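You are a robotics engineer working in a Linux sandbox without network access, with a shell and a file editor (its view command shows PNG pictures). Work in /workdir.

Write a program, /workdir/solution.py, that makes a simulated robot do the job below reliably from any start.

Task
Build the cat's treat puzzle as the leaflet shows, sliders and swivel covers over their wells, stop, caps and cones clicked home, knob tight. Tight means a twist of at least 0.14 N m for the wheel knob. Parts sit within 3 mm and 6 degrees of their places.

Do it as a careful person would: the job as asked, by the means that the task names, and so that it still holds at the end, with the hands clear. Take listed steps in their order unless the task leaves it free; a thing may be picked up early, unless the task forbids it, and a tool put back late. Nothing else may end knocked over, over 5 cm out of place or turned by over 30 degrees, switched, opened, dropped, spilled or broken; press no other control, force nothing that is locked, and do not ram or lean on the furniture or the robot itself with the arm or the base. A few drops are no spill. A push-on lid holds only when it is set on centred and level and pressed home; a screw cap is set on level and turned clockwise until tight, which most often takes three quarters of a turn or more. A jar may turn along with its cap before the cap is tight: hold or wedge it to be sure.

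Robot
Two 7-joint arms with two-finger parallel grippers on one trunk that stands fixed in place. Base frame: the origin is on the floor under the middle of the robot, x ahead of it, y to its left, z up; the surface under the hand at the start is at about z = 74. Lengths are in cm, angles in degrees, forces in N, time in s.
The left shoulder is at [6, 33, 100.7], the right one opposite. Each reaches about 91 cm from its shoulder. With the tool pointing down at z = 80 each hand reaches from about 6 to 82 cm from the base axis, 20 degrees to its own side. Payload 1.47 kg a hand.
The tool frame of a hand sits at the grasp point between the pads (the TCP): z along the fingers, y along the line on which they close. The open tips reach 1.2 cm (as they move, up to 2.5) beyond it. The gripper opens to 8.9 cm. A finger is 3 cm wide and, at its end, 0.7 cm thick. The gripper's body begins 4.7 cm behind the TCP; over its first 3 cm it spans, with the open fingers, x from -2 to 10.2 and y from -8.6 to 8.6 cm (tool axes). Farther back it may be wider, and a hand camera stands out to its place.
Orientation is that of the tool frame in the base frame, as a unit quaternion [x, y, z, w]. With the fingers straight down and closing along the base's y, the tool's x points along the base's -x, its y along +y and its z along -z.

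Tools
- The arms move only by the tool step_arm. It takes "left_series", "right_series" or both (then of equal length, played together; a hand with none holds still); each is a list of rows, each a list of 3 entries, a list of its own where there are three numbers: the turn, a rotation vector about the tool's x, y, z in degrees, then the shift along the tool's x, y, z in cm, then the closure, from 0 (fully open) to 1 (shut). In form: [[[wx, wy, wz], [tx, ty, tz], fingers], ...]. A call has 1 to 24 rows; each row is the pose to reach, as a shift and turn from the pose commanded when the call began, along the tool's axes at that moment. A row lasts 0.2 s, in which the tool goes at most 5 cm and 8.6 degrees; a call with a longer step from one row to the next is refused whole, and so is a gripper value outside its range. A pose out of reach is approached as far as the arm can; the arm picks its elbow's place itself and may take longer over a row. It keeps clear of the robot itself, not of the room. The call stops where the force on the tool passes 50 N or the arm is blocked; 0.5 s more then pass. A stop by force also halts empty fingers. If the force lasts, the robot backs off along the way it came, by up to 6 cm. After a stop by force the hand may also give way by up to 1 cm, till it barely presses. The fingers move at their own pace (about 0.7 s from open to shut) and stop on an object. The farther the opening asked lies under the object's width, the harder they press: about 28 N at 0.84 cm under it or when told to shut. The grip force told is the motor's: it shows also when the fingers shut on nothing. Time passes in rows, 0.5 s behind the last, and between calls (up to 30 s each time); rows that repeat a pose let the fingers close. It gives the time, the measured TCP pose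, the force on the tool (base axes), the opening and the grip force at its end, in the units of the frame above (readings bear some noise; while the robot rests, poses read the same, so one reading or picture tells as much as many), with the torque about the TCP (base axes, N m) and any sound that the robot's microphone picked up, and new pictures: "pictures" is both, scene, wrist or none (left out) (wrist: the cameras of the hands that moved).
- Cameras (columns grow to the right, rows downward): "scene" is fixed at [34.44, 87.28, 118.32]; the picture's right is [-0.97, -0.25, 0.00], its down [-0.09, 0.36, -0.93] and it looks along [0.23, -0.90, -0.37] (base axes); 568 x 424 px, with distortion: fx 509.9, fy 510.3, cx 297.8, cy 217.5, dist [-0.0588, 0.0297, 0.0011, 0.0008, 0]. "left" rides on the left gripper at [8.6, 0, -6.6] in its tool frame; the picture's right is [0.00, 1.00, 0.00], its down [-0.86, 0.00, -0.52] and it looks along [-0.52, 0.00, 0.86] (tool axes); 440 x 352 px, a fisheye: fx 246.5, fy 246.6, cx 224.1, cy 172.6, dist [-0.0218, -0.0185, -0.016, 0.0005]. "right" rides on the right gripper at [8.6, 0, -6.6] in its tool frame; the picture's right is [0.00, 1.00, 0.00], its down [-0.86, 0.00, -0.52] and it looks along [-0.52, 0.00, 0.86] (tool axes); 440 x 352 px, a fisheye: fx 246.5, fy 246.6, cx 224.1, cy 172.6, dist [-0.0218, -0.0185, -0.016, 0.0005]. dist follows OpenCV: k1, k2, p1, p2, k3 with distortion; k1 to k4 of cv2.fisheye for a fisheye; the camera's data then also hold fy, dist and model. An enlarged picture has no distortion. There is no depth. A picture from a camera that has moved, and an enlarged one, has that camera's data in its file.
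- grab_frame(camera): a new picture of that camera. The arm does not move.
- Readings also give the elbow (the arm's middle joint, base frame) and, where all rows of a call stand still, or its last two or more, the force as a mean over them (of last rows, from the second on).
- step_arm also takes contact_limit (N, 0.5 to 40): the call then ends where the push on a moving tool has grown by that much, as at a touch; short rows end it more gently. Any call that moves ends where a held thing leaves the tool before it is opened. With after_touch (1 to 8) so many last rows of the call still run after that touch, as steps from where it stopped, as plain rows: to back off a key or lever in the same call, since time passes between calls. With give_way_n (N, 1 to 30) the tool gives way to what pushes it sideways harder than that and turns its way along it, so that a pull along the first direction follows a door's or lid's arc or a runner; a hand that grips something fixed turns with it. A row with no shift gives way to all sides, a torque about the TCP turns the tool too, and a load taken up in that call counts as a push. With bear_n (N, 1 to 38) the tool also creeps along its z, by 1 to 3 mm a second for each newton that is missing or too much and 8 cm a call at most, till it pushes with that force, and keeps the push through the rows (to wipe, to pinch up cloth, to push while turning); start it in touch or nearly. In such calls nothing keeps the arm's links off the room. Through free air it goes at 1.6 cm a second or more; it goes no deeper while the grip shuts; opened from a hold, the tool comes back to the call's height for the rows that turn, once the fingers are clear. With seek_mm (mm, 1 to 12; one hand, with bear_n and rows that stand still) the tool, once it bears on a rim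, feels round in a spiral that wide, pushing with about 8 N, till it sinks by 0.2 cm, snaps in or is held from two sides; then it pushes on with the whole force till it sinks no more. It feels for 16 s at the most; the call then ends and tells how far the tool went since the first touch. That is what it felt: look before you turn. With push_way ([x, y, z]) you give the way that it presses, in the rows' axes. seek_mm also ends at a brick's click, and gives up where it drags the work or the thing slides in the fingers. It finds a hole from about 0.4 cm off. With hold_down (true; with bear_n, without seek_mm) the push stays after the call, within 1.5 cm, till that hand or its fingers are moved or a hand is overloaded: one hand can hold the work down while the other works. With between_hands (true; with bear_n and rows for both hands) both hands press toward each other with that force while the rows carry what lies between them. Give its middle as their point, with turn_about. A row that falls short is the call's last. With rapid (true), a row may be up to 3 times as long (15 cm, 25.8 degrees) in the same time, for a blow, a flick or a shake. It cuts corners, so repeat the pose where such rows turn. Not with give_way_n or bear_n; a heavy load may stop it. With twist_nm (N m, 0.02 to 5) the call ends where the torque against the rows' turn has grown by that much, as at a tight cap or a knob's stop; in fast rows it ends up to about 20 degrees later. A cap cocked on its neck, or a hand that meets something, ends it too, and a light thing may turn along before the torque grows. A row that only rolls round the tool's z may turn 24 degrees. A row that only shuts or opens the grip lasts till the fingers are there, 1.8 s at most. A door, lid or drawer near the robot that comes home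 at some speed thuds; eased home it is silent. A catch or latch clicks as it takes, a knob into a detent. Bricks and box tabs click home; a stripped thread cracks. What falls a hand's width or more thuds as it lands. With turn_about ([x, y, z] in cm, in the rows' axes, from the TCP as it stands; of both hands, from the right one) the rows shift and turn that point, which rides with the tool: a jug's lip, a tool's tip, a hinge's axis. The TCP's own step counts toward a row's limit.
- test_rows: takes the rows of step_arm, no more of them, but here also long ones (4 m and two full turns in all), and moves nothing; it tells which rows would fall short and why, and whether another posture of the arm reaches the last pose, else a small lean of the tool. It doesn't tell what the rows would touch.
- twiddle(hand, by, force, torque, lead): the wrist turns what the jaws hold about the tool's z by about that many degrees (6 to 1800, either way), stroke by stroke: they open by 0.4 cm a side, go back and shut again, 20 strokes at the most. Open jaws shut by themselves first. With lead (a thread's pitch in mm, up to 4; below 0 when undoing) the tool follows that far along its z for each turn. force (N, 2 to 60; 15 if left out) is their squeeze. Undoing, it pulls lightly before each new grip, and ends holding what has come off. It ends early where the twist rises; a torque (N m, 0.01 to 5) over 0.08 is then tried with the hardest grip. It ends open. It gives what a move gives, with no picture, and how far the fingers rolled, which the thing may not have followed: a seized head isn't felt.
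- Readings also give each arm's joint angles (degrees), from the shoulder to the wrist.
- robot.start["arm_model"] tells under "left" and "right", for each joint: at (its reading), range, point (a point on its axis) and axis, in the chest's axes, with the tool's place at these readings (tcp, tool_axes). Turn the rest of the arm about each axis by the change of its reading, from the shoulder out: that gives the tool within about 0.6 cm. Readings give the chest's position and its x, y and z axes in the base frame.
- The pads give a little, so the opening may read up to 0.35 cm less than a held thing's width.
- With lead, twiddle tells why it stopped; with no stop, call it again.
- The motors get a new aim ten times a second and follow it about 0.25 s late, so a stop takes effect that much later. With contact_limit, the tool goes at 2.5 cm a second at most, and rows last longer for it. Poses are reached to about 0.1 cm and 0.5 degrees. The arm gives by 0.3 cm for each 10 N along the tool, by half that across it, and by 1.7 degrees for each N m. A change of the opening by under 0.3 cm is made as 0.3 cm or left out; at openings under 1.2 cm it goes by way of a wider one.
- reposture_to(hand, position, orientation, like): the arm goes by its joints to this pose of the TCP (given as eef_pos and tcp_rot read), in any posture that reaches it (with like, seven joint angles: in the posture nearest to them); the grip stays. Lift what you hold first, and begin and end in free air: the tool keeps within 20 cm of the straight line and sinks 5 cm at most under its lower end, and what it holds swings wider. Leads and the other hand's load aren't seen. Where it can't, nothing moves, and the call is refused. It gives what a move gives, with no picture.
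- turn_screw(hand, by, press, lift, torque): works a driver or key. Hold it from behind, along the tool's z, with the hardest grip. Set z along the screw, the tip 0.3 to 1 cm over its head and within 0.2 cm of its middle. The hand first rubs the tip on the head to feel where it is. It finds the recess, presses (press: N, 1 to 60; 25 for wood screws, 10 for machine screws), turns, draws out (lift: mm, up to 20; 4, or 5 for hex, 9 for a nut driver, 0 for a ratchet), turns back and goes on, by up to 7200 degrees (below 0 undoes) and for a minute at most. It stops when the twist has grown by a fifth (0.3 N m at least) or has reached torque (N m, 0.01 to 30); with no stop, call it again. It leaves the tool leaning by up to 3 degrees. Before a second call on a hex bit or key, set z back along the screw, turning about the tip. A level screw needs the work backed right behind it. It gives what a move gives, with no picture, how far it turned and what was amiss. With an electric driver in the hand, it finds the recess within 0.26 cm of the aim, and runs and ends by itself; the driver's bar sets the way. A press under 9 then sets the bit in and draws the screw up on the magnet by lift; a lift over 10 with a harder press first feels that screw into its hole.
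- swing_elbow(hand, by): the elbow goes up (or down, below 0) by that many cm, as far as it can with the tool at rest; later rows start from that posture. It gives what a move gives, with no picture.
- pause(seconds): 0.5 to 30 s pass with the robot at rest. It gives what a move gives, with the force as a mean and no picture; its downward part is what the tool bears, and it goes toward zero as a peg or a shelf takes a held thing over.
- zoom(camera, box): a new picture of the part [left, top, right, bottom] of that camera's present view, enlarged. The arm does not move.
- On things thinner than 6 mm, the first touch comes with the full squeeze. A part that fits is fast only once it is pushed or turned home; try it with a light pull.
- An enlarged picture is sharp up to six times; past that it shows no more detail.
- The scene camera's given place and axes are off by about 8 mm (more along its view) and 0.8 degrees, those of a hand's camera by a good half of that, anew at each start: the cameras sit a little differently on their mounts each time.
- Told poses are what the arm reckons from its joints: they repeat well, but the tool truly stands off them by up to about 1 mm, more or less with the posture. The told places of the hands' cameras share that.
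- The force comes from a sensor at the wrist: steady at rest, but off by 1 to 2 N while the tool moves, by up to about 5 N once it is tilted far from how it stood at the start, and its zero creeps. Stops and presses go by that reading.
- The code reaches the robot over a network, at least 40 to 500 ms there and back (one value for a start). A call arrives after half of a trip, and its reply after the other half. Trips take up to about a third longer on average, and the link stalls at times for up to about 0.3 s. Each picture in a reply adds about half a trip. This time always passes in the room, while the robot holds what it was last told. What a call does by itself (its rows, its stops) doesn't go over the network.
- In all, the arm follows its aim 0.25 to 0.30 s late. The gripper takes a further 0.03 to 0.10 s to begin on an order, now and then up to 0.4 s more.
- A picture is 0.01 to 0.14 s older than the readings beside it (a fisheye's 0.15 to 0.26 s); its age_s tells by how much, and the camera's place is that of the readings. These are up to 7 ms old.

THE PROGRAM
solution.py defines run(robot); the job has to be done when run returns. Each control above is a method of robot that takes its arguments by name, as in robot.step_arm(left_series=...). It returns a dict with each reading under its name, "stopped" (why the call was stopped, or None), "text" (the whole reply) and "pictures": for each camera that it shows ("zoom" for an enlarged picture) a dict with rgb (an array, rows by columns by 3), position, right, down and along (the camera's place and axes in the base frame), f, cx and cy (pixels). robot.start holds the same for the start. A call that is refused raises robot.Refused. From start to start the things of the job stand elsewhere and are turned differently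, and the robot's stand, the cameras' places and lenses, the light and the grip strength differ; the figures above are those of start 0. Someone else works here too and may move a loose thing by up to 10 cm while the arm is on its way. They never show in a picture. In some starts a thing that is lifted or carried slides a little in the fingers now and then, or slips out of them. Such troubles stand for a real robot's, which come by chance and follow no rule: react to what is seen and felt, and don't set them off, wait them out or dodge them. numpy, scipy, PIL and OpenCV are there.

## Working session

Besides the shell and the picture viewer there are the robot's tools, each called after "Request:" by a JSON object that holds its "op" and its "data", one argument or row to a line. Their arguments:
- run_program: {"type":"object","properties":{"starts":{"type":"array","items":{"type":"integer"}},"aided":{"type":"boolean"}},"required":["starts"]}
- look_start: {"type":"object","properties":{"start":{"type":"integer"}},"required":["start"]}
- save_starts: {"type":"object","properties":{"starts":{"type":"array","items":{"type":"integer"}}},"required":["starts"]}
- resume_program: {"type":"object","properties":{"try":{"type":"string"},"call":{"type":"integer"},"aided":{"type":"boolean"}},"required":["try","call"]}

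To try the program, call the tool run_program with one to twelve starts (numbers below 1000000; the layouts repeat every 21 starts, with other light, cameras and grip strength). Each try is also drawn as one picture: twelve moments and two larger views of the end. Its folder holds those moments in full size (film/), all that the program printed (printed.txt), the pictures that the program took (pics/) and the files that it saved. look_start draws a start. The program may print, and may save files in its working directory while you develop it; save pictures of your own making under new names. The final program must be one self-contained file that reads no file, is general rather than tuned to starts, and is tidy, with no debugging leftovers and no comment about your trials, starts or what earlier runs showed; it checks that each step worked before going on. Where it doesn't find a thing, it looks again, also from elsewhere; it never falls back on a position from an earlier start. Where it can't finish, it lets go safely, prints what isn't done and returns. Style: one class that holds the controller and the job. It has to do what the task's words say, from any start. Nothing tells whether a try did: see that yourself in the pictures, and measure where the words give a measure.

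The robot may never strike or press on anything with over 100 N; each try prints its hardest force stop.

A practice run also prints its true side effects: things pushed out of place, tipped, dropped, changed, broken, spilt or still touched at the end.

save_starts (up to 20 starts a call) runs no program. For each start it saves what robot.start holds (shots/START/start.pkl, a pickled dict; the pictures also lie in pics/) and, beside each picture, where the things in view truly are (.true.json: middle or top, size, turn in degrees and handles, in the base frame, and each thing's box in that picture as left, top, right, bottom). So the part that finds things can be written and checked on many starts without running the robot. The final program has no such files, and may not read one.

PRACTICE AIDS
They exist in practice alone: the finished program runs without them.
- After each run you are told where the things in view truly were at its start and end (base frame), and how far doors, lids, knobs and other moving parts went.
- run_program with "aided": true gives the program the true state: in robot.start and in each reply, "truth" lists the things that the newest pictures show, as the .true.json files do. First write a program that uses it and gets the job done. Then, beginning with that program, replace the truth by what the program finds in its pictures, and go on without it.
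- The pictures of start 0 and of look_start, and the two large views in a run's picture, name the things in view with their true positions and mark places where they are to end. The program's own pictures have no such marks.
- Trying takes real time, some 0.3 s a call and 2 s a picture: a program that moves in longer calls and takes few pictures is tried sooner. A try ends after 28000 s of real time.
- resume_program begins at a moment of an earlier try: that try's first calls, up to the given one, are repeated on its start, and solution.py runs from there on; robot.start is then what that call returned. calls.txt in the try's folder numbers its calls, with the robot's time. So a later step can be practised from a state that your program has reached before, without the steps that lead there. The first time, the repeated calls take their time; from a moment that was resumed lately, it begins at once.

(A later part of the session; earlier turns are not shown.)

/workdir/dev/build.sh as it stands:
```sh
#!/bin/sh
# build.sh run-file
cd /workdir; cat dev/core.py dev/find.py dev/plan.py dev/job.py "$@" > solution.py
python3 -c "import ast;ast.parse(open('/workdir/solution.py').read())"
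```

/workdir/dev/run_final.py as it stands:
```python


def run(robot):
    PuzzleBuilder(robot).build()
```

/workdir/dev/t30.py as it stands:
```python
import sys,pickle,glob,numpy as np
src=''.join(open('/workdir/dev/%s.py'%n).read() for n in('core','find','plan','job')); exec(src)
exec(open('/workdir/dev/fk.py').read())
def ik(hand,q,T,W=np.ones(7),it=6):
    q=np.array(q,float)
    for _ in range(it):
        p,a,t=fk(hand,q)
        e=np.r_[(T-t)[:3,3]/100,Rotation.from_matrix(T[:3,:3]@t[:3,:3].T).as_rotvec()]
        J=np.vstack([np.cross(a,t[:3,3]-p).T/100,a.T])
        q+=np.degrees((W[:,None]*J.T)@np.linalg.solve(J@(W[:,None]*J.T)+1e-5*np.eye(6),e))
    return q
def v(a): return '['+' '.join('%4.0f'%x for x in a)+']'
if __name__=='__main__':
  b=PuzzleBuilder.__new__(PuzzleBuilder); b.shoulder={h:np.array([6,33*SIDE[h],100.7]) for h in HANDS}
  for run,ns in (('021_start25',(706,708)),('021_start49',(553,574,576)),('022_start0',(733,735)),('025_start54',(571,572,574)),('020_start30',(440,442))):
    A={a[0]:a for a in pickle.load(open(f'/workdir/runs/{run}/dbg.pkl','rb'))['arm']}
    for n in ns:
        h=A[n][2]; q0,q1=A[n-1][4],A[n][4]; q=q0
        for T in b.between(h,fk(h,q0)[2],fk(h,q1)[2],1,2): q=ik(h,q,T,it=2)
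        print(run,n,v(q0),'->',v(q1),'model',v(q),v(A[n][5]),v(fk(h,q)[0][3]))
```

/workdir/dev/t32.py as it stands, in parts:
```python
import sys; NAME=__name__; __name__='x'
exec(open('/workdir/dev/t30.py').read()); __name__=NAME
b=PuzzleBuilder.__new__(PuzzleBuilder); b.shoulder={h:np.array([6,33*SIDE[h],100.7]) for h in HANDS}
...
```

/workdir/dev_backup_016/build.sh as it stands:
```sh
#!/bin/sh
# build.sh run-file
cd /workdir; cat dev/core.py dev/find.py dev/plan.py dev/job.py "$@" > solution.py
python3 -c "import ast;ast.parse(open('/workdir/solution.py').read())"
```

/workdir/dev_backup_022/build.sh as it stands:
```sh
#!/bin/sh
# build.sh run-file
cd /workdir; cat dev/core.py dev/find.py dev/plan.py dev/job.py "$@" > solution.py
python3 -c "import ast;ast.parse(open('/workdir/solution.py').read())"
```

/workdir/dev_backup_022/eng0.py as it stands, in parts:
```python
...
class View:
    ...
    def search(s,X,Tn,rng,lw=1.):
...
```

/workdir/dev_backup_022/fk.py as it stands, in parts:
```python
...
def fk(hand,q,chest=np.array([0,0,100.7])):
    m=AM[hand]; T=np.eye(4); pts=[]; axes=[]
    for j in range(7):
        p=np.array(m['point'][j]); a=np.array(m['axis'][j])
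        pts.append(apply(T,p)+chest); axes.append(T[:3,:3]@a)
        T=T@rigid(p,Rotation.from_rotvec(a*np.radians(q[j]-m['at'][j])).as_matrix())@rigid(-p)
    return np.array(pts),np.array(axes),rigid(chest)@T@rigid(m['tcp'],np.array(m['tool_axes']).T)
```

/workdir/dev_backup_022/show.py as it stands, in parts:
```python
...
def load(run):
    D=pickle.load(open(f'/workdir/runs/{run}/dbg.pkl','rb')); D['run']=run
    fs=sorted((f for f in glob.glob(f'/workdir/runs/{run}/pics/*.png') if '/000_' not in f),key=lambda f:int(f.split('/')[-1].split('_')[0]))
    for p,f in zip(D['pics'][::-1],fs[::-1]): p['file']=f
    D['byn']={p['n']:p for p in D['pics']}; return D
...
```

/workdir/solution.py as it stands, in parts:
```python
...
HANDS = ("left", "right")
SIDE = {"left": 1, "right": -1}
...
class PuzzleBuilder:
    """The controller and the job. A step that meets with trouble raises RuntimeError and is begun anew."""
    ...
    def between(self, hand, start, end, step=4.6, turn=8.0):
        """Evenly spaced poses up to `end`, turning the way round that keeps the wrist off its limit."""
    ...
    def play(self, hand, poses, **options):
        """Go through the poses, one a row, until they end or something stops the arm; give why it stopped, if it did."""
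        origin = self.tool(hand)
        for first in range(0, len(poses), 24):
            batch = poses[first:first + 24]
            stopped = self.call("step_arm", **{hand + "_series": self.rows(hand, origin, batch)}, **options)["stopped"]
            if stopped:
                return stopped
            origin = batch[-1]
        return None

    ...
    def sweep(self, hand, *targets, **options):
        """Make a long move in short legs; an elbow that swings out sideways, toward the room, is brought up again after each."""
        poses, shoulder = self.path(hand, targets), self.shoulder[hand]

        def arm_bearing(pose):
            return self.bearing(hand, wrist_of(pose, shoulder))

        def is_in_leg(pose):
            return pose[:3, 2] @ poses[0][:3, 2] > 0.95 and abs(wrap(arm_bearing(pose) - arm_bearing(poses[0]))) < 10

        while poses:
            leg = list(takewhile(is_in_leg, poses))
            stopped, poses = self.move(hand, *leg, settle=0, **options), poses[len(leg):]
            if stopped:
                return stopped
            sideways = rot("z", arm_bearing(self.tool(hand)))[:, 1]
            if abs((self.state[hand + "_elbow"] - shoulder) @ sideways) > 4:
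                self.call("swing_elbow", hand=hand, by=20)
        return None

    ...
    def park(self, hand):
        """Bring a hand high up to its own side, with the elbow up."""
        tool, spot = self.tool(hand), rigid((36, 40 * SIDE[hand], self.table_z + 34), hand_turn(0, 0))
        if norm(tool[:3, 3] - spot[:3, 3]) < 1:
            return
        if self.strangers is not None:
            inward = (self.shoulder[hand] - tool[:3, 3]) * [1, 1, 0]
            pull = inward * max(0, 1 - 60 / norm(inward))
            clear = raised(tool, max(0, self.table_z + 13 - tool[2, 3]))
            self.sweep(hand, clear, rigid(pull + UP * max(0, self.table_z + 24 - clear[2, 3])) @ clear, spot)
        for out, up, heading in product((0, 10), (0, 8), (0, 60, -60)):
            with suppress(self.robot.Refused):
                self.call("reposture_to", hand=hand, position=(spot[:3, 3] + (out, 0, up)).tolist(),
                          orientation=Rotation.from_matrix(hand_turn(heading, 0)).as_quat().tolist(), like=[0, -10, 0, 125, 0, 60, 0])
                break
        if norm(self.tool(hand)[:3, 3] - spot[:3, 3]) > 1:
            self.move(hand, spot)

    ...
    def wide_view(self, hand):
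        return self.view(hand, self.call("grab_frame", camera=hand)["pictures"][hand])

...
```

Request:
{"op": "run_program", "data": {
  "starts": [62,25,49,7]
}}

```text
start 62: the program ran to its end; ended at 1354 s after 939 calls; force stops 0; side effects: none; picture: runs/030_start62/film.png
truly, at the start (base frame, cm): puzzle board middle [54.3, 0.5, 77.0], turned 6.0 degrees; red slider middle [68.8, 17.4, 75.3], turned 96.0 degrees; yellow slider middle [54.8, 30.8, 75.3], turned 149.0 degrees; green slider middle [30.5, 26.8, 75.3], turned -15.0 degrees; blue slider middle [75.1, 33.8, 75.3], turned -176.0 degrees; swivel cover middle [57.3, 19.7, 75.2], turned 176.0 degrees; swivel cover middle [68.1, 28.6, 75.2], turned 14.0 degrees; swivel cover middle [58.8, 50.8, 75.2], turned -44.0 degrees; treat hat middle [74.5, -14.5, 75.4], turned 157.0 degrees; treat hat middle [45.6, -24.3, 75.4], turned -28.0 degrees; treat wheel middle [70.1, -32.1, 75.3], turned 6.0 degrees; track stop middle [50.2, -40.1, 75.3], turned 145.0 degrees; pin cap middle [37.4, 18.1, 74.8], turned -1.0 degrees; pin cap middle [72.8, 42.6, 74.8], turned 11.0 degrees; pin cap middle [83.1, 29.8, 74.8], turned 80.0 degrees; paw cone middle [76.9, -23.3, 75.1], turned 47.0 degrees
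truly, at the end (base frame, cm): puzzle board middle [54.2, 0.5, 77.0], turned 6.0 degrees; red slider middle [43.4, -8.1, 77.5], turned -174.0 degrees; yellow slider middle [48.4, -7.6, 77.5], turned -174.0 degrees; green slider middle [53.6, -7.1, 77.5], turned -174.0 degrees; blue slider middle [58.8, -6.6, 77.5], turned -174.0 degrees; swivel cover middle [46.2, 5.7, 77.4], turned 6.0 degrees; swivel cover middle [41.4, 5.3, 77.4], turned 7.0 degrees; swivel cover middle [51.1, 6.3, 77.4], turned 7.0 degrees; treat hat middle [42.6, -2.0, 77.6], turned 178.0 degrees; treat hat middle [48.8, -1.4, 77.6], turned -6.0 degrees; treat wheel middle [61.4, 6.7, 77.5], turned 40.0 degrees; track stop middle [63.8, -6.0, 77.5], turned -174.0 degrees; pin cap middle [45.9, 8.1, 77.8], turned 8.0 degrees; pin cap middle [50.7, 8.6, 77.8], turned -15.0 degrees; pin cap middle [41.2, 7.6, 77.8], turned 12.0 degrees; paw cone middle [63.3, -0.3, 78.2], turned 10.0 degrees
The puzzle is built.

start 25: the program ran to its end; ended at 1773 s after 1099 calls; force stops 0; side effects: none; picture: runs/030_start25/film.png
truly, at the start (base frame, cm): puzzle board middle [55.6, -8.0, 77.0], turned 175.0 degrees; red slider middle [35.4, 20.7, 75.3], turned 123.0 degrees; yellow slider middle [72.4, 25.9, 75.3], turned 46.0 degrees; green slider middle [49.8, 24.5, 75.3], turned -12.0 degrees; blue slider middle [44.9, 14.6, 75.3], turned 57.0 degrees; swivel cover middle [57.8, 28.3, 75.2], turned -92.0 degrees; swivel cover middle [47.7, 38.1, 75.2], turned 66.0 degrees; swivel cover middle [68.8, 15.7, 75.2], turned -20.0 degrees; treat hat middle [34.4, -23.8, 75.4], turned 89.0 degrees; treat hat middle [80.5, -33.0, 75.4], turned 119.0 degrees; treat wheel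 middle [65.9, -40.1, 75.3], turned -95.0 degrees; track stop middle [31.6, -35.1, 75.3], turned 98.0 degrees; pin cap middle [38.4, 28.0, 74.8], turned 6.0 degrees; pin cap middle [74.7, 14.3, 74.8], turned 66.0 degrees; pin cap middle [60.1, 35.5, 74.8], turned 16.0 degrees; paw cone middle [80.4, -44.7, 75.1], turned -139.0 degrees
truly, at the end (base frame, cm): puzzle board middle [55.6, -7.9, 77.0], turned 175.0 degrees; red slider middle [68.0, -1.4, 77.5], turned -5.0 degrees; yellow slider middle [62.9, -1.1, 77.5], turned -5.0 degrees; green slider middle [57.7, -0.6, 77.5], turned -4.0 degrees; blue slider middle [52.4, -0.1, 77.5], turned -5.0 degrees; swivel cover middle [57.7, -14.2, 77.4], turned 174.0 degrees; swivel cover middle [62.5, -14.6, 77.4], turned 175.0 degrees; swivel cover middle [67.2, -15.0, 77.4], turned 175.0 degrees; treat hat middle [61.3, -7.1, 77.6], turned 101.0 degrees; treat hat middle [67.4, -7.6, 77.6], turned 173.0 degrees; treat wheel middle [47.3, -12.6, 77.5], turned -69.0 degrees; track stop middle [47.4, 0.3, 77.5], turned -4.0 degrees; pin cap middle [67.0, -17.4, 77.8], turned -44.0 degrees; pin cap middle [62.2, -16.9, 77.8], turned -6.0 degrees; pin cap middle [57.4, -16.5, 77.8], turned -80.0 degrees; paw cone middle [50.9, -5.7, 78.2], turned 157.0 degrees
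The puzzle is built.

start 49: the program ran to its end; ended at 1482 s after 1036 calls; force stops 0; side effects: none; picture: runs/030_start49/film.png
truly, at the start (base frame, cm): puzzle board middle [72.5, -5.9, 77.0], turned -91.0 degrees; red slider middle [51.8, 4.3, 75.3], turned -131.0 degrees; yellow slider middle [55.0, 12.9, 75.3], turned -160.0 degrees; green slider middle [88.1, 25.8, 75.3], turned 83.0 degrees; blue slider middle [58.0, 22.3, 75.3], turned 157.0 degrees; swivel cover middle [72.5, 33.8, 75.2], turned -46.0 degrees; swivel cover middle [50.8, 36.3, 75.2], turned -155.0 degrees; swivel cover middle [68.4, 16.9, 75.2], turned -100.0 degrees; treat hat middle [59.6, -28.3, 75.4], turned -146.0 degrees; treat hat middle [56.2, -19.8, 75.4], turned -1.0 degrees; treat wheel middle [84.6, -35.9, 75.3], turned -172.0 degrees; track stop middle [75.2, -30.6, 75.3], turned -122.0 degrees; pin cap middle [78.8, 17.4, 74.8], turned -148.0 degrees; pin cap middle [77.7, 22.6, 74.8], turned 6.0 degrees; pin cap middle [46.0, 18.9, 74.8], turned -5.0 degrees; paw cone middle [50.8, -14.3, 75.1], turned 10.0 degrees
truly, at the end (base frame, cm): puzzle board middle [72.4, -5.9, 77.0], turned -91.0 degrees; red slider middle [65.2, 6.1, 77.5], turned -92.0 degrees; yellow slider middle [65.1, 0.8, 77.5], turned -91.0 degrees; green slider middle [64.9, -4.4, 77.5], turned 90.0 degrees; blue slider middle [64.8, -9.6, 77.5], turned 88.0 degrees; swivel cover middle [78.6, -3.4, 77.4], turned -91.0 degrees; swivel cover middle [78.8, 6.2, 77.4], turned -91.0 degrees; swivel cover middle [78.6, 1.4, 77.4], turned -91.0 degrees; treat hat middle [71.3, -0.2, 77.6], turned -87.0 degrees; treat hat middle [71.4, 5.9, 77.6], turned 28.0 degrees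; treat wheel middle [77.7, -13.8, 77.5], turned -154.0 degrees; track stop middle [64.8, -14.6, 77.5], turned -91.0 degrees; pin cap middle [80.9, -3.5, 77.8], turned 168.0 degrees; pin cap middle [81.0, 1.3, 77.8], turned 51.0 degrees; pin cap middle [81.0, 6.1, 77.8], turned 85.0 degrees; paw cone middle [70.6, -6.5, 78.2], turned -36.0 degrees
The puzzle is built.

start 7: the program ran to its end; ended at 1841 s after 1228 calls; force stops 0; side effects: none; picture: runs/030_start7/film.png
truly, at the start (base frame, cm): puzzle board middle [72.5, -5.9, 77.0], turned -91.0 degrees; red slider middle [51.8, 4.3, 75.3], turned -131.0 degrees; yellow slider middle [55.0, 12.9, 75.3], turned -160.0 degrees; green slider middle [88.1, 25.8, 75.3], turned 83.0 degrees; blue slider middle [58.0, 22.3, 75.3], turned 157.0 degrees; swivel cover middle [72.5, 33.8, 75.2], turned -46.0 degrees; swivel cover middle [50.8, 36.3, 75.2], turned -155.0 degrees; swivel cover middle [68.4, 16.9, 75.2], turned -100.0 degrees; treat hat middle [59.6, -28.3, 75.4], turned -146.0 degrees; treat hat middle [56.2, -19.8, 75.4], turned -1.0 degrees; treat wheel middle [84.6, -35.9, 75.3], turned -172.0 degrees; track stop middle [75.2, -30.6, 75.3], turned -122.0 degrees; pin cap middle [78.8, 17.4, 74.8], turned -148.0 degrees; pin cap middle [77.7, 22.6, 74.8], turned 6.0 degrees; pin cap middle [46.0, 18.9, 74.8], turned -5.0 degrees; paw cone middle [50.8, -14.3, 75.1], turned 10.0 degrees
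truly, at the end (base frame, cm): puzzle board middle [72.5, -5.9, 77.0], turned -91.0 degrees; red slider middle [65.1, 6.1, 77.5], turned -91.0 degrees; yellow slider middle [65.1, 0.9, 77.5], turned -91.0 degrees; green slider middle [65.0, -4.3, 77.5], turned 90.0 degrees; blue slider middle [65.0, -9.5, 77.5], turned 89.0 degrees; swivel cover middle [78.6, -3.3, 77.4], turned -91.0 degrees; swivel cover middle [78.7, 6.2, 77.4], turned -91.0 degrees; swivel cover middle [78.7, 1.5, 77.4], turned -91.0 degrees; treat hat middle [71.3, -0.3, 77.6], turned -87.0 degrees; treat hat middle [71.4, 6.0, 77.6], turned 25.0 degrees; treat wheel middle [77.8, -13.7, 77.5], turned -155.0 degrees; track stop middle [64.9, -14.6, 77.5], turned -91.0 degrees; pin cap middle [80.9, -3.4, 77.8], turned 165.0 degrees; pin cap middle [81.0, 1.4, 77.8], turned 51.0 degrees; pin cap middle [81.1, 6.2, 77.8], turned 84.0 degrees; paw cone middle [70.7, -6.5, 78.2], turned 140.0 degrees
The puzzle is built.
```

```bash
cd /workdir; sh dev/build.sh dev/run_final.py; cp solution.py dev/sol_030.py; for r in runs/030_start*; do echo "== $r"; grep -E '!!|>> (put|take|surv|rev|has)|REFUSED|SCREWED|found|END|Trace|leant' $r/log.txt | cut -c1-200; done; cat > dev/t33.py <<'E'
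import sys; NAME=__name__; __name__='x'
exec(open('/workdir/dev/t30.py').read()); __name__=NAME
b=PuzzleBuilder.__new__(PuzzleBuilder); b.shoulder={h:np.array([6,33*SIDE[h],100.7]) for h in HANDS}
for f in sorted(glob.glob('/workdir/runs/%s_*/dbg.pkl'%sys.argv[1])):
    A=pickle.load(open(f,'rb'))['arm']; Q={}; out=[]; moved=[]; P={}
    for n,name,h,t,q1,e,p in A:
        if name in('zoom','grab_frame','pause'): continue
        q1=np.array(q1); worst=(abs(e[1]),e[0])
        if h in Q and name=='reposture_to':
            worst=max((abs(x[1]),x[0]) for x in (fk(h,Q[h]+(q1-Q[h])*s)[0][3] for s in np.linspace(0,1,15)))
        elif h in Q and name=='step_arm' and np.abs(q1-Q[h]).max()>10:
            q=Q[h]
            for T in b.between(h,fk(h,q)[2],fk(h,q1)[2]):
                q=ik(h,q,T,it=3); x=fk(h,q)[0][3]; worst=max(worst,(abs(x[1]),x[0]))
        elif name=='swing_elbow': moved.append(norm(np.subtract(p,P[h])))
        out.append((*worst,n,name[:3],h[0])); Q[h]=q1; P[h]=p
    print(f.split('/')[-2],'swings',len(moved),'tool moved max %.2f'%max(moved),' '.join('y%.0f x%.0f #%d %s %s;'%o for o in sorted(out)[::-1][:5]))
E
python3 dev/t33.py 030
```

```text
== runs/030_start25
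 >> survey #2
!! travel #231 RuntimeError('the left arm was stopped in row 5 (left hand): the held thing left the tool; the commanded pose is now the measured one')
 >> has_dropped_in #233
 found cov[68.8 12.7 75.1]0.87/0
!! travel #601 RuntimeError('the right arm was stopped in row 13 (right hand): the held thing left the tool; the commanded pose is now the measured one')
 >> has_dropped_in #603
 found con[70.5 -31.7 75.1]0.93/90
!! travel #795 RuntimeError('the left arm does not get there')
 SCREWED #1036 turned 2167 [0.02 0.01 -0.84]
 >> review #1041
 >> review #1056
 >> take_again #1079
END calls 1099 real 3727 cpu 65
== runs/030_start49
 >> survey #2
 SCREWED #971 turned 2154 [-0.12 -0.10 -1.04]
 >> review #976
 >> review #1001
END calls 1036 real 3432 cpu 56
== runs/030_start62
 >> survey #2
 >> take_again #172
 SCREWED #913 turned 2164 [-0.02 0.16 -0.78]
 >> review #918
END calls 939 real 3085 cpu 66
== runs/030_start7
 >> survey #2
!! grasp #164 RuntimeError('the fingers did not close on the blue slider')
!! inspect #178 RuntimeError('the blue slider is not where it was')
 >> has_dropped_in #178
 found blu[64.0 28.9 75.3]0.91/0
!! press #272 RuntimeError('the stop does not click home')
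!! press #294 RuntimeError('the stop does not click home')
!! press #316 RuntimeError('the stop does not click home')
!! press #338 RuntimeError('the stop does not click home')
!! press #360 RuntimeError('the stop does not click home')
 >> survey #364
!! press #407 RuntimeError('the stop does not click home')
 SCREWED #1161 turned 2161 [0.16 -0.01 -1.02]
 >> review #1166
 >> review #1184
END calls 1228 real 3806 cpu 70
030_start25 swings 63 tool moved max 0.15 y50 x-2 #770 ste l; y49 x-6 #772 ste l; y48 x-1 #768 ste l; y48 x-1 #769 swi l; y47 x-7 #774 ste l;
030_start49 swings 55 tool moved max 0.12 y47 x-5 #589 ste l; y46 x-1 #587 ste l; y46 x-3 #54 ste l; y45 x-6 #591 ste l; y44 x-6 #590 swi l;
030_start62 swings 29 tool moved max 0.16 y45 x32 #310 ste l; y44 x30 #308 ste l; y43 x32 #311 swi l; y43 x31 #639 ste r; y43 x30 #637 ste r;
030_start7 swings 58 tool moved max 0.18 y47 x-5 #814 ste l; y46 x-1 #812 ste l; y46 x-2 #54 ste l; y45 x-6 #816 ste l; y45 x-6 #815 swi l;
```

```bash
cd /workdir; awk '/^== stop/{p=1} /^== cover/{p=0} p' runs/030_start7/log.txt | cut -c1-190 | grep -v '^  elbow' | head -150
```

```text
== stop #226 t=358
 parked left [22 39 18 88 -21 35 18]
 inspect #235 right [75.15 -30.68 75.35] moved [-0.16 -0.11 0.00] score 0.86 tilt 0
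 #237 r step contact=6 [75.10 -30.67 77.74] F [-0.4 0.2 0.0] Tz -0.01 gap 3.96  
 #239 r step contact=5 [75.12 -30.67 79.32] F [-0.2 0.5 0.0] Tz -0.01 gap 2.60  
 picked right final pitch 0 cost 1.8 gap 2.60 [-0 57 4 60 -4 64 35]
 held #242 [-0.00 0.06 0.02][0.2 0.7 0.1] sh 0.82/80 x9
 board #243 [0.09 0.05 0.04][0.1 0.0 0.1] z 76.32 sh 0.72/1121 x1
 #244 r step contact=8 [64.96 -14.48 81.45] F [0.1 0.3 -0.1] Tz 0.00 gap 2.60  
 held #245 [-0.01 0.02 -0.00][-0.0 -0.6 -0.2] sh 0.86/79 x9
 board #246 [0.03 0.00 -0.02][-0.0 0.0 -0.0] z 76.30 sh 0.75/991 x1
 #247 r step contact=8 [65.01 -14.58 81.49] F [0.1 0.2 0.2] Tz 0.00 gap 2.60  
 #248 r step contact=4 [65.00 -14.53 80.99] F [-0.3 0.3 1.3] Tz -0.01 gap 2.60 TOUCH 
 LOWERED stop False beside 2.6 left 0.95 calls 4 gave(tool) [0.04 -0.08] board [-0.08 0.04] pitch -0 [7 40 13 88 -10 53 24]
 held #253 [-0.01 -0.00 -0.01][-0.0 -0.3 -0.1] sh 0.86/80 x9
 board #254 [-0.02 -0.02 0.04][0.0 0.0 0.1] z 76.34 sh 0.75/988 x1
 #255 r step contact=8 [64.83 -14.50 81.47] F [-0.2 0.4 0.0] Tz -0.01 gap 2.60  
 #256 r step contact=4 [64.87 -14.44 80.10] F [-0.1 0.1 1.0] Tz -0.01 gap 2.60 TOUCH 
 LOWERED stop True beside 0.5 left 0.03 calls 1 gave(tool) [0.04 -0.06] board [-0.06 0.04] pitch 0 [7 40 13 90 -10 51 25]
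 #262 r step contact=4 [64.97 -14.60 81.48] F [-0.4 0.2 0.8] Tz 0.00 gap 0.00 TOUCH 
 #264 r step  [64.99 -14.58 81.46] F [-1.4 -0.7 13.2] Tz -0.01 gap 0.00  
 #265 r step  [64.97 -14.57 81.43] F [-2.8 -1.0 19.5] Tz 0.03 gap 0.00  
 #266 r step  [64.91 -14.55 81.36] F [-0.9 -0.6 23.8] Tz 0.05 gap 0.00  
 #267 r step  [64.90 -14.56 81.32] F [-3.0 -1.2 30.9] Tz 0.05 gap 0.00  
 #268 r step  [64.89 -14.56 81.32] F [-3.9 -1.0 37.2] Tz 0.02 gap 0.00  
 #269 r step  [64.88 -14.56 81.32] F [-2.8 -1.1 41.3] Tz 0.03 gap 0.00  
 #270 r step  [64.87 -14.57 81.32] F [-2.7 -0.7 43.5] Tz 0.03 gap 0.00  
 #271 r step  [64.86 -14.57 81.32] F [-2.4 -0.4 45.9] Tz 0.02 gap 0.00  
!! press #272 RuntimeError('the stop does not click home')
 >> recover #272
 >> look_over_board #272
 board #279 [0.07 -0.02 -0.02][-0.0 -0.0 -0.1] z 76.31 sh 0.70/1493 x1
 CHECK #278 stop [-0.14 -0.11 0.01][0.0 0.2 179.8] True sh 0.77/122 x1
 #283 r step contact=4 [65.09 -14.53 81.34] F [0.0 0.6 1.5] Tz -0.01 gap 0.00 TOUCH 
 #284 r step  [65.01 -14.57 81.32] F [-0.6 -0.1 7.4] Tz 0.01 gap 0.00  
 #285 r step  [65.01 -14.58 81.32] F [-2.8 -0.8 14.5] Tz -0.01 gap 0.00  
 #286 r step  [65.00 -14.58 81.32] F [-3.2 -0.6 20.7] Tz -0.01 gap 0.00  
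 #287 r step  [64.99 -14.58 81.32] F [-3.1 -0.9 26.5] Tz 0.01 gap 0.00  
 #288 r step  [64.98 -14.59 81.33] F [-3.0 -0.5 32.5] Tz 0.00 gap 0.00  
 #289 r step  [64.97 -14.59 81.33] F [-4.4 -1.8 39.5] Tz 0.03 gap 0.00  
 #290 r step  [64.96 -14.59 81.33] F [-3.4 -1.0 42.8] Tz 0.00 gap 0.00  
 #291 r step  [64.97 -14.60 81.34] F [-3.4 -0.8 45.1] Tz -0.01 gap 0.00  
 #292 r step  [64.96 -14.61 81.34] F [-2.3 -0.2 45.7] Tz -0.02 gap 0.00  
 #293 r step  [64.96 -14.61 81.34] F [-1.3 0.4 46.2] Tz -0.02 gap 0.00  
!! press #294 RuntimeError('the stop does not click home')
 >> recover #294
 >> look_over_board #294
 board #301 [0.08 0.00 0.00][0.0 -0.0 -0.1] z 76.31 sh 0.70/1480 x1
 CHECK #300 stop [-0.14 -0.09 0.04][-0.1 0.2 179.8] True sh 0.80/122 x1
 #305 r step contact=4 [65.06 -14.62 81.33] F [-0.4 0.3 0.7] Tz -0.01 gap 0.00 TOUCH 
 #307 r step  [65.08 -14.61 81.33] F [-1.9 -0.6 13.4] Tz -0.01 gap 0.00  
 #308 r step  [65.08 -14.61 81.33] F [-4.2 -1.2 20.3] Tz 0.00 gap 0.00  
 #309 r step  [65.06 -14.61 81.33] F [-3.8 -1.7 26.2] Tz -0.01 gap 0.00  
 #310 r step  [65.05 -14.62 81.33] F [-3.7 -1.1 32.3] Tz -0.01 gap 0.00  
 #311 r step  [65.04 -14.62 81.33] F [-3.5 -1.5 38.6] Tz -0.01 gap 0.00  
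 #312 r step  [65.03 -14.62 81.34] F [-2.4 -0.6 41.2] Tz -0.01 gap 0.00  
 #313 r step  [65.02 -14.63 81.34] F [-3.0 -0.6 44.8] Tz -0.01 gap 0.00  
 #314 r step  [65.01 -14.63 81.34] F [-2.0 0.1 45.4] Tz -0.02 gap 0.00  
 #315 r step  [65.15 -14.63 81.39] F [-0.3 0.3 2.9] Tz 0.00 gap 0.00 stopped in row 1 (right hand): the arm was blocked; the commanded pose is now the measured one 
!! press #316 RuntimeError('the stop does not click home')
 >> recover #316
 >> look_over_board #316
 board #323 [0.08 0.01 0.01][-0.0 0.0 -0.0] z 76.31 sh 0.69/1486 x1
 CHECK #322 stop [-0.16 -0.10 0.02][-0.1 0.1 179.9] True sh 0.72/122 x1
 #327 r step contact=4 [65.08 -14.61 81.35] F [-0.2 0.8 0.4] Tz -0.01 gap 0.00 TOUCH 
 #328 r step  [65.03 -14.63 81.34] F [-1.5 0.4 7.3] Tz 0.00 gap 0.00  
 #329 r step  [65.03 -14.65 81.32] F [-0.8 0.3 13.1] Tz 0.00 gap 0.00  
 #330 r step  [65.02 -14.65 81.32] F [-3.9 -0.5 20.5] Tz -0.01 gap 0.00  
 #331 r step  [65.01 -14.65 81.32] F [-3.5 -0.9 26.3] Tz 0.01 gap 0.00  
 #332 r step  [64.99 -14.65 81.33] F [-3.2 -0.4 33.0] Tz 0.02 gap 0.00  
 #333 r step  [64.96 -14.66 81.34] F [-3.1 -0.9 38.6] Tz 0.01 gap 0.00  
 #334 r step  [64.96 -14.66 81.34] F [-3.9 -0.9 42.5] Tz 0.01 gap 0.00  
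 #335 r step  [64.95 -14.66 81.34] F [-3.8 -0.5 44.6] Tz 0.00 gap 0.00  
 #336 r step  [64.94 -14.67 81.34] F [-2.7 0.2 45.3] Tz -0.02 gap 0.00  
 #337 r step  [64.93 -14.67 81.35] F [-0.6 -0.1 45.6] Tz 0.01 gap 0.00  
!! press #338 RuntimeError('the stop does not click home')
 >> recover #338
 >> look_over_board #338
 board #345 [0.06 -0.04 0.02][-0.0 -0.0 -0.0] z 76.33 sh 0.70/1520 x1
 CHECK #344 stop [-0.14 -0.07 0.02][-0.1 0.1 179.8] True sh 0.78/104 x1
 #349 r step contact=4 [65.12 -14.62 81.34] F [-2.3 0.1 6.8] Tz 0.00 gap 0.00 TOUCH 
 #350 r step  [65.02 -14.64 81.35] F [-1.3 -0.3 7.4] Tz -0.01 gap 0.00  
 #351 r step  [65.01 -14.64 81.35] F [-1.6 -0.1 13.6] Tz -0.01 gap 0.00  
 #352 r step  [65.01 -14.65 81.35] F [-4.0 -0.6 20.5] Tz -0.04 gap 0.00  
 #353 r step  [64.99 -14.65 81.36] F [-3.7 -1.1 26.5] Tz -0.01 gap 0.00  
 #354 r step  [64.98 -14.65 81.36] F [-3.6 -0.7 32.7] Tz -0.01 gap 0.00  
 #355 r step  [64.97 -14.65 81.36] F [-3.6 -1.1 38.7] Tz -0.02 gap 0.00  
 #356 r step  [64.95 -14.65 81.35] F [-2.4 -0.1 41.3] Tz -0.03 gap 0.00  
 #357 r step  [64.95 -14.65 81.35] F [-2.2 -1.0 44.8] Tz 0.00 gap 0.00  
 #358 r step  [64.94 -14.65 81.35] F [-1.2 -0.4 45.5] Tz -0.03 gap 0.00  
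 #359 r step  [64.94 -14.65 81.35] F [-1.9 -0.5 47.0] Tz 0.00 gap 0.00  
!! press #360 RuntimeError('the stop does not click home')
 >> recover #360
 >> look_over_board #360
 >> survey #364
 parked right [4 21 14 106 -8 34 5]
 parked left [9 18 19 93 -8 45 5]
stock 14 hat(56,-20)0.94 hat(60,-28)0.94 whe(85,-36)0.93 con(51,-14)0.93 con(45,-33)0.92 con(73,-49)0.90 cov(51,36)0.89 kno(61,-40)0.88 cov(68,17)0.88 con(52,-3)0.87 cap(46,19)0.86 cap(78,23
 board #393 [0.08 -0.05 0.04][0.0 0.0 -0.0] z 76.32 sh 0.66/1526 x1
 CHECK #392 stop [-0.14 -0.09 0.04][-0.0 0.1 179.9] True sh 0.73/122 x1
 #397 r step contact=4 [65.04 -14.62 81.34] F [-0.2 0.7 1.3] Tz -0.02 gap 0.00 TOUCH 
 #398 r step  [65.00 -14.62 81.33] F [-1.0 -0.4 7.6] Tz 0.01 gap 0.00  
 #399 r step  [64.99 -14.61 81.33] F [-1.2 0.0 13.9] Tz -0.01 gap 0.00  
 #400 r step  [64.99 -14.62 81.33] F [-1.2 0.6 19.5] Tz -0.02 gap 0.00  
 #401 r step  [64.99 -14.62 81.33] F [-3.9 -0.3 26.7] Tz -0.03 gap 0.00  
 #402 r step  [64.97 -14.62 81.33] F [-3.9 -0.9 32.8] Tz -0.01 gap 0.00  
 #403 r step  [64.96 -14.63 81.33] F [-3.8 -0.5 38.6] Tz -0.02 gap 0.00  
 #404 r step  [64.94 -14.63 81.34] F [-2.6 -0.6 43.2] Tz -0.02 gap 0.00  
 #405 r step  [64.94 -14.63 81.34] F [-1.7 -0.1 43.8] Tz -0.01 gap 0.00  
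 #406 r step  [64.94 -14.63 81.34] F [-3.6 -0.7 47.0] Tz 0.00 gap 0.00  
!! press #407 RuntimeError('the stop does not click home')
 >> recover #407
 >> look_over_board #407
 board #415 [0.08 0.00 -0.01][0.0 0.0 -0.1] z 76.29 sh 0.68/1488 x1
 CHECK #414 stop [-0.12 -0.08 0.04][0.0 -0.0 -180.0] True sh 0.73/122 x1
 #419 r step contact=4 [65.03 -14.59 81.36] F [-0.2 0.6 0.3] Tz -0.01 gap 0.00 TOUCH 
 #420 r step  [65.02 -14.60 81.35] F [-1.4 0.0 7.6] Tz 0.00 gap 0.00  
 #421 r step  [65.01 -14.60 81.35] F [-1.8 -0.5 13.8] Tz 0.00 gap 0.00  
 #422 r step  [65.01 -14.61 81.35] F [-4.1 -1.1 20.6] Tz -0.02 gap 0.00  
 #423 r step  [64.99 -14.61 81.35] F [-3.2 -1.2 26.1] Tz 0.00 gap 0.00  
 #424 r step  [64.98 -14.61 81.35] F [-3.9 -0.9 32.1] Tz 0.00 gap 0.00  
 #425 r step  [64.98 -14.61 81.35] F [-3.7 -1.2 37.8] Tz 0.01 gap 0.00  
 #426 r step  [64.96 -14.61 81.35] F [-3.2 -0.7 42.2] Tz 0.00 gap 0.00  
 #427 r step  [64.96 -14.62 81.35] F [-3.4 -0.4 44.6] Tz -0.02 gap 0.00  
 #428 r step  [64.95 -14.62 81.35] F [-1.5 -0.6 45.5] Tz 0.00 gap 0.00  
 #429 r step  [65.02 -14.67 81.38] F [0.1 0.7 1.1] Tz -0.01 gap 0.00 stopped in row 1 (right hand): the arm was blocked; the commanded pose is now the measured one 
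 #430 r step  [65.04 -14.65 83.29] F [-0.2 0.4 0.1] Tz -0.01 gap 0.00  heard: snap
 board #433 [-0.01 -0.01 0.05][-0.0 -0.0 0.1] z 76.34 sh 0.69/1509 x1
 CHECK #432 stop [0.14 -0.07 0.03][-0.2 0.4 179.7] True sh 0.86/93 x4
== stop #1212 t=1817
 parked left [25 37 20 92 -54 47 90]
 board #1224 [0.05 -0.01 0.02][0.1 -0.0 0.0] z 76.29 sh 0.65/1118 x1
 CHECK #1223 stop [0.17 0.01 -0.00][-0.1 0.0 178.4] True sh 0.71/103 x4
 parked right [6 34 15 89 -10 58 23]
END calls 1228 real 3806 cpu 70
```

```bash
cd /workdir; awk '/>> review #1041/{p=1} p' runs/030_start25/log.txt | cut -c1-170 | head -90; grep -c 'does not click' runs/0[12]*/log.txt runs/0[12]*/printed.txt | grep -v ':0'
```

```text
 >> review #1041
 >> look_over_board #1041
 board #1045 [-0.00 -0.00 -0.02][0.0 -0.0 0.0] z 76.14 
 CHECK #1043 red slider [-0.15 -0.06 0.00][-0.1 0.0 -179.2] True 
 CHECK #1043 yellow slider [-0.13 0.01 0.00][0.0 0.0 179.7] True 
 CHECK #1043 green slider [-0.11 0.02 -0.00][-0.0 0.0 1.1] True 
 CHECK #1045 blue slider [0.00 -0.04 0.00][-0.0 0.1 -179.4] True sh 0.91/61 x1
 CHECK #1045 stop [0.10 -0.05 0.01][0.0 -0.2 -179.8] True sh 0.91/99 x5
 CHECK #1043 cover [-0.03 -0.01 -0.00][0.0 -0.0 0.9] True sh 0.91/99 x5
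 CHECK #1043 cover [-0.10 0.04 -0.01][-0.0 -0.0 0.1] True sh 0.91/99 x5
 CHECK #1043 cover [-0.11 -0.00 -0.00][0.1 0.0 -0.8] True sh 0.91/99 x5
 CHECK #1043 cap [-0.01 0.00 -0.00][0.0 -0.0 134.5] True sh 0.91/99 x5
 CHECK #1043 cap [0.02 0.02 -0.00][-0.0 -0.1 120.3] True sh 0.91/99 x5
 CHECK #1043 cap [-0.04 0.02 -0.00][0.0 -0.0 89.6] True sh 0.91/99 x5
 CHECK #1043 hat [0.01 -0.05 -0.00][-0.0 -0.0 -119.6] True sh 0.91/99 x5
 CHECK #1043 hat [-0.05 -0.08 -0.00][-0.0 0.0 -165.1] True sh 0.91/99 x5
 CHECK #1045 cone [-0.02 -0.02 -0.00][0.0 0.0 -135.9] True sh 1.00/52 x6
 CHECK #1045 cone [0.00 -0.01 -0.00][-0.0 -0.0 -150.3] True sh 1.00/38 x7
 CHECK #1045 cone [-0.01 -0.01 -0.00][-0.0 -0.0 179.5] True sh 1.00/38 x8
 CHECK #1045 cone [-0.03 0.01 -0.00][0.0 0.0 -165.6] True sh 1.00/51 x9
 CHECK #1045 wheel [-0.06 -0.06 -0.03][-0.1 0.0 -150.2] True sh 1.00/247 x10
 CHECK #1045 knob [-0.02 0.08 -0.00][-0.0 0.1 -155.2] True sh 1.00/48 x11
== red slider #1045 t=1690
 parked right [17 -14 15 147 7 27 -4]
 board #1056 [0.01 -0.09 0.05][0.0 -0.0 0.0] z 76.19 sh 0.70/1265 x1
 CHECK #1055 red slider [-0.09 -0.06 0.01][0.1 -0.1 -179.6] True sh 0.89/61 x1
 >> review #1056
 >> look_over_board #1056
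 parked left [16 44 18 75 -15 52 2]
 board #1067 [0.00 -0.00 -0.02][-0.0 0.0 0.0] z 76.15 
 CHECK #1065 red slider [-0.14 -0.06 0.00][-0.1 -0.0 -178.7] True 
 CHECK #1065 yellow slider [-0.13 0.02 0.00][-0.0 -0.0 179.6] True 
 CHECK #1065 green slider [-0.12 0.02 -0.00][-0.0 0.1 0.8] True 
 CHECK #1067 blue slider [0.01 -0.06 0.00][-0.1 0.0 -179.8] True sh 0.91/61 x1
 CHECK #1067 stop [0.11 -0.06 0.00][0.0 -0.2 -179.9] True sh 0.91/99 x5
 CHECK #1065 cover [-0.03 0.00 -0.00][0.0 -0.0 0.9] True sh 0.91/99 x5
 CHECK #1065 cover [-0.10 0.03 -0.01][-0.0 -0.0 -0.1] True sh 0.91/99 x5
 CHECK #1065 cover [-0.12 -0.00 -0.00][0.0 0.0 -0.9] True sh 0.91/99 x5
 CHECK #1065 cap [0.01 0.02 -0.00][-0.0 -0.1 134.5] True sh 0.91/99 x5
 CHECK #1065 cap [-0.02 0.04 -0.01][0.0 -0.0 120.5] True sh 0.91/99 x5
 CHECK #1065 cap [-0.05 0.03 -0.00][0.0 -0.0 89.6] True sh 0.91/99 x5
 CHECK #1065 hat [0.00 -0.04 -0.00][-0.0 0.0 -119.2] True sh 0.91/99 x5
 CHECK #1065 hat [-0.06 -0.07 -0.00][-0.0 0.0 -165.1] True sh 0.91/99 x5
 CHECK #1067 cone [-0.02 -0.04 -0.00][0.0 -0.0 -136.0] True sh 0.91/52 x6
 CHECK #1067 cone [0.00 -0.01 0.00][-0.0 0.0 -150.1] True sh 0.91/38 x7
 CHECK #1067 cone [-0.02 -0.02 -0.00][-0.0 0.0 179.5] True sh 0.95/38 x8
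 CHECK #1067 cone [-0.03 0.00 -0.00][-0.0 0.1 -165.1] True sh 1.00/51 x9
 CHECK #1067 wheel [-0.05 -0.06 -0.03][-0.1 0.0 -150.0] True sh 1.00/247 x10
 CHECK #1067 knob [-0.01 0.09 -0.00][-0.0 0.1 -155.0] True sh 1.00/48 x11
== red slider #1067 t=1724
  elbow #1069 swing right [-4 -33 129] [6 -30 15 142 10 52 -8]
 parked right [9 -15 23 147 11 27 -8]
 board #1079 [0.05 -0.09 0.03][0.0 -0.0 0.0] z 76.17 sh 0.76/1278 x1
 CHECK #1078 red slider [-0.13 -0.06 0.01][0.2 -0.1 -179.7] True sh 0.83/61 x1
 >> take_again #1079
 #1081 l step contact=6 [67.86 -1.43 80.02] F [0.7 -0.2 -0.1] Tz -0.01 gap 3.01  
 >> grip_anew #1082
 #1086 l step contact=4.5 [67.73 -1.43 80.08] F [1.4 -1.5 2.2] Tz -0.01 gap 1.61  
 board #1091 [-0.02 -0.01 0.07][-0.1 0.1 0.0] z 76.24 sh 0.80/1354 x1
 CHECK #1090 red slider [-0.04 -0.02 0.00][0.1 0.1 -179.9] True sh 0.95/61 x1
== yellow slider #1091 t=1758
 board #1094 [-0.03 0.00 -0.02][0.1 -0.0 0.1] z 76.22 sh 0.76/1512 x1
 CHECK #1093 yellow slider [-0.10 0.06 0.01][-0.3 0.1 179.5] True sh 0.97/60 x1
 parked left [22 45 15 69 -11 67 16]
END calls 1099 real 3727 cpu 65
runs/015_start7/log.txt:2
runs/023_start10/log.txt:1
```

```bash
cd /workdir; python3 - <<'E'
import glob,re,numpy as np
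vals=[]
for f in sorted(glob.glob('runs/0[23]*/log.txt')+glob.glob('runs/017*/log.txt')):
    L=open(f).read().split('\n')
    c=[l for l in L if 'CHECK' in l and ' stop ' in l and 'True' in l]
    if not c: continue
    m=re.search(r'stop \[(\S+) (\S+) (\S+)\]',c[-1]); vals.append([float(x) for x in m.groups()])
v=np.array(vals); print(len(v),v.mean(0),v.std(0),v.min(0),v.max(0))
E
cat dev/check.py; python3 dev/check.py dev/end027.txt | head -30; for r in 015_start7 023_start10; do grep -n -B3 -A6 'does not click' runs/$r/log.txt | cut -c1-170| grep -E 'click|CHECK|LOWER'; done
```

```text
33 [ 0.10727273 -0.03363636  0.00878788] [0.0454121  0.03906624 0.01297026] [ 0.03 -0.08 -0.01] [0.21 0.09 0.05]
# check.py: true end poses (typed in from the replies) against the places on the board
import numpy as np,sys
from scipy.optimize import least_squares
def check(name,txt):
    v=[list(map(float,p.split())) for p in txt.split(';')]
    bx,by,byaw=v[0]; sl,cov,hat,wheel,stop,cap,cone=v[1:5],v[5:8],v[8:10],v[10:11],v[11:12],v[12:15],v[15:16]
    PINS=[(-12.2+4.8*i,8.4) for i in range(3)]
    G=[(sl,[(-11.8+5.2*i,-7.53) for i in range(4)],180),(cov,[(x,8.4-4.2+1.85) for x,_ in PINS],360),(hat,[(-11.8,-1.32),(-5.6,-1.32)],0),(wheel,[(7.8,5.36)],0),(stop,[(8.76,-7.53)],180),(cap,PINS,0),(cone,[(.6+4.2*i,-1.82) for i in range(4)],0)]
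    def errs(x):
        c,s=np.cos(np.radians(x[2])),np.sin(np.radians(x[2])); out=[]
        for k,(ps,goals,per) in enumerate(G):
            for j,p in enumerate(ps):
                d=np.array(p[:2])-x[:2]; q=np.array([c*d[0]+s*d[1],-s*d[0]+c*d[1]])
                g=goals[j] if k==0 else min(goals,key=lambda g:np.linalg.norm(q-g))
                out.append((k,q-g,(p[2]-x[2]+per/2)%per-per/2 if per else 0))
        return out
    r=least_squares(lambda x:np.r_[np.concatenate([e for k,e,_ in errs(x) if k in(3,5,6)]),x[0]-bx,x[1]-by],[bx,by,byaw]).x
    E=errs(r); names='slider cover hat wheel stop cap cone'.split()
    print(name,'yaw %.1f'%r[2],' '.join('%s %.1fmm/%.0f°'%(names[k],10*max(np.linalg.norm(e) for kk,e,_ in E if kk==k),max(abs(t) for kk,_,t in E if kk==k)) for k in range(7)))
for line in open(sys.argv[1]):
    n,t=line.strip().split(':'); check(n,t)
70 yaw -91.2 slider 0.8mm/2° cover 0.8mm/1° hat 1.0mm/0° wheel 0.6mm/0° stop 0.8mm/1° cap 0.1mm/0° cone 0.3mm/0°
50 yaw -90.5 slider 1.3mm/1° cover 1.0mm/0° hat 1.1mm/0° wheel 0.5mm/0° stop 1.0mm/1° cap 0.3mm/0° cone 0.2mm/0°
51 yaw 4.8 slider 1.2mm/1° cover 1.1mm/1° hat 1.4mm/0° wheel 0.6mm/0° stop 0.6mm/0° cap 0.2mm/0° cone 0.4mm/0°
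55 yaw -90.8 slider 1.8mm/0° cover 1.1mm/0° hat 0.8mm/0° wheel 0.5mm/0° stop 0.8mm/0° cap 0.5mm/0° cone 0.5mm/0°
56 yaw -89.9 slider 1.2mm/1° cover 1.2mm/1° hat 1.1mm/0° wheel 0.2mm/0° stop 0.2mm/1° cap 0.1mm/0° cone 0.1mm/0°
78 yaw -83.6 slider 1.5mm/1° cover 1.3mm/1° hat 0.3mm/0° wheel 0.5mm/0° stop 0.5mm/1° cap 0.4mm/0° cone 0.3mm/0°
58 yaw -85.3 slider 0.7mm/0° cover 0.6mm/0° hat 0.7mm/0° wheel 0.4mm/0° stop 1.7mm/1° cap 0.5mm/0° cone 0.2mm/0°
59 yaw -83.1 slider 1.2mm/0° cover 0.8mm/0° hat 1.0mm/0° wheel 0.7mm/0° stop 0.4mm/1° cap 0.6mm/0° cone 0.5mm/0°
60 yaw -87.5 slider 1.6mm/1° cover 0.8mm/1° hat 1.0mm/0° wheel 1.0mm/0° stop 0.9mm/0° cap 0.4mm/0° cone 0.1mm/0°
61 yaw -83.4 slider 1.8mm/1° cover 1.0mm/1° hat 1.1mm/0° wheel 0.3mm/0° stop 0.6mm/0° cap 0.6mm/0° cone 0.5mm/0°
62 yaw 5.5 slider 1.2mm/1° cover 1.2mm/1° hat 0.8mm/0° wheel 0.4mm/0° stop 0.9mm/0° cap 0.4mm/0° cone 0.4mm/0°
67 yaw 174.7 slider 1.5mm/0° cover 1.1mm/1° hat 1.3mm/0° wheel 0.8mm/0° stop 1.8mm/0° cap 0.8mm/0° cone 0.3mm/0°
466:!! press #692 RuntimeError('the cap does not click home')
472- CHECK #706 cap [0.07 -0.04 0.24][0.0 0.0 105.2] True sh 1.00/31 x1
481:!! press #721 RuntimeError('the cap does not click home')
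487- CHECK #735 cap [0.06 -0.04 0.27][-0.0 0.0 105.2] True sh 1.00/31 x1
51:!! press #90 RuntimeError('the stop does not click home')
57- CHECK #102 stop [-0.17 0.07 0.07][0.0 -0.1 -0.3] True sh 0.94/128 x1
```

```bash
cd /workdir; python3 - <<'E'
import glob,re,numpy as np
# for each pressed kind: force at which it clicked, and lateral jump
for f in sorted(glob.glob('runs/0[23]*/log.txt')):
    L=open(f).read().split('\n'); kind=None; out=[]
    for i,l in enumerate(L):
        if l.startswith('=='): kind=l.split()[1]
        if 'snap' in l or 'click' in l and 'heard' in l:
            m=re.search(r'F \[(\S+) (\S+) (\S+)\]',l); p=re.search(r'F \[(\S+) (\S+) (\S+)\]',L[i-1])
            out.append('%s%s/%s'%(kind[:2],'%.0f'%float(p.group(3)) if p else '?','%.0f'%float(m.group(3)) if m else '?'))
    if out: print(f[5:-8],' '.join(out))
E
grep -h 'LOWERED stop' runs/0[23]*/log.txt | awk '{print $3}' | sort | uniq -c
```

```text
020_start30 st21/27 ca16/24 ca24/31 ca23/30 co16/23 co8/15 co14/19 co19/24
020_start34 st16/22 ca10/13 ca14/17 ca13/16 co16/19 co10/4 co11/16 co11/2
020_start35 st26/33 ca9/-2 ca10/14 ca15/20 co8/13 co21/26 co8/13 co8/14
020_start37 st17/23 ca12/16 ca22/27 ca21/25 co25/29 co13/19 co20/25 co20/25
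020_start38 st13/22 ca20/25 ca15/18 ca23/28 co12/18 co13/19 co19/26 co20/25
020_start57 st26/32 ca28/32 ca9/0 ca15/20 co11/4 co25/30 co16/22 co23/27
021_start22 st22/29 ca18/25 ca20/30 ca16/22 co14/19 co18/23 co13/18 co19/23
021_start24 st22/27 ca11/16 ca17/24 ca16/23 co24/31 co23/29 co10/0 co19/24
021_start25 st16/23 ca22/25 ca22/26 ca20/23 co10/15 co9/16 co16/22 co8/15
021_start26 st19/23 ca26/33 ca21/26 ca15/22 co24/28 co16/21 co14/20 co14/20
021_start29 st24/27 ca19/24 ca14/19 ca9/13 co24/28 co18/23 co13/19 co13/19
021_start33 st27/32 ca14/19 ca14/18 ca18/21 co18/23 co13/19 co20/25 co14/20
021_start39 st32/39 ca21/26 ca21/25 ca18/22 co27/32 co26/32 co21/26 co8/14
021_start40 st46/-0 ca11/16 ca16/20 ca14/17 co23/28 co11/17 co12/17 co18/24
021_start41 st13/17 ca9/17 ca8/14 ca17/26 co21/26 co26/31 co13/18 co16/21
021_start49 st13/18 ca14/17 ca16/19 ca16/20 co11/15 co24/28 co13/17 co13/18
022_start0 st12/18 ca11/17 co17/24
022_start10 ca19/22 co22/24
022_start2 st16/23 ca8/16 co17/25
022_start6 ca20/25 co25/30
023_start0 st19/24 ca12/20 co16/24
023_start10 st45/5 ca18/23 co22/25
023_start11 st20/26 ca9/13 co12/17
023_start2 st18/23 ca15/22 co24/30
023_start6 st24/28 ca20/25 co18/23
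025_start42 st22/27 ca12/18 ca27/34 ca8/14 co16/22 co15/22 co13/18 co26/31
025_start46 st15/22 ca24/29 ca22/27 ca24/30 co13/20 co15/21 co16/22 co22/28
025_start54 st10/16 ca15/19 ca19/23 ca14/16 co-0/10 co18/24 co18/24 co19/23
030_start25 st16/23 ca25/29 ca22/26 ca24/30 co10/15 co8/14 co16/23 co8/14
030_start49 st13/19 ca13/16 ca16/19 ca13/17 co22/26 co11/16 co12/17 co13/18
030_start62 st25/29 ca12/20 ca18/25 ca15/23 co20/26 co18/23 co23/28 co16/20
030_start7 st1/0 ca16/20 ca13/16 ca12/15 co22/25 co12/16 co17/21 co18/22
      9 False
     25 True
```

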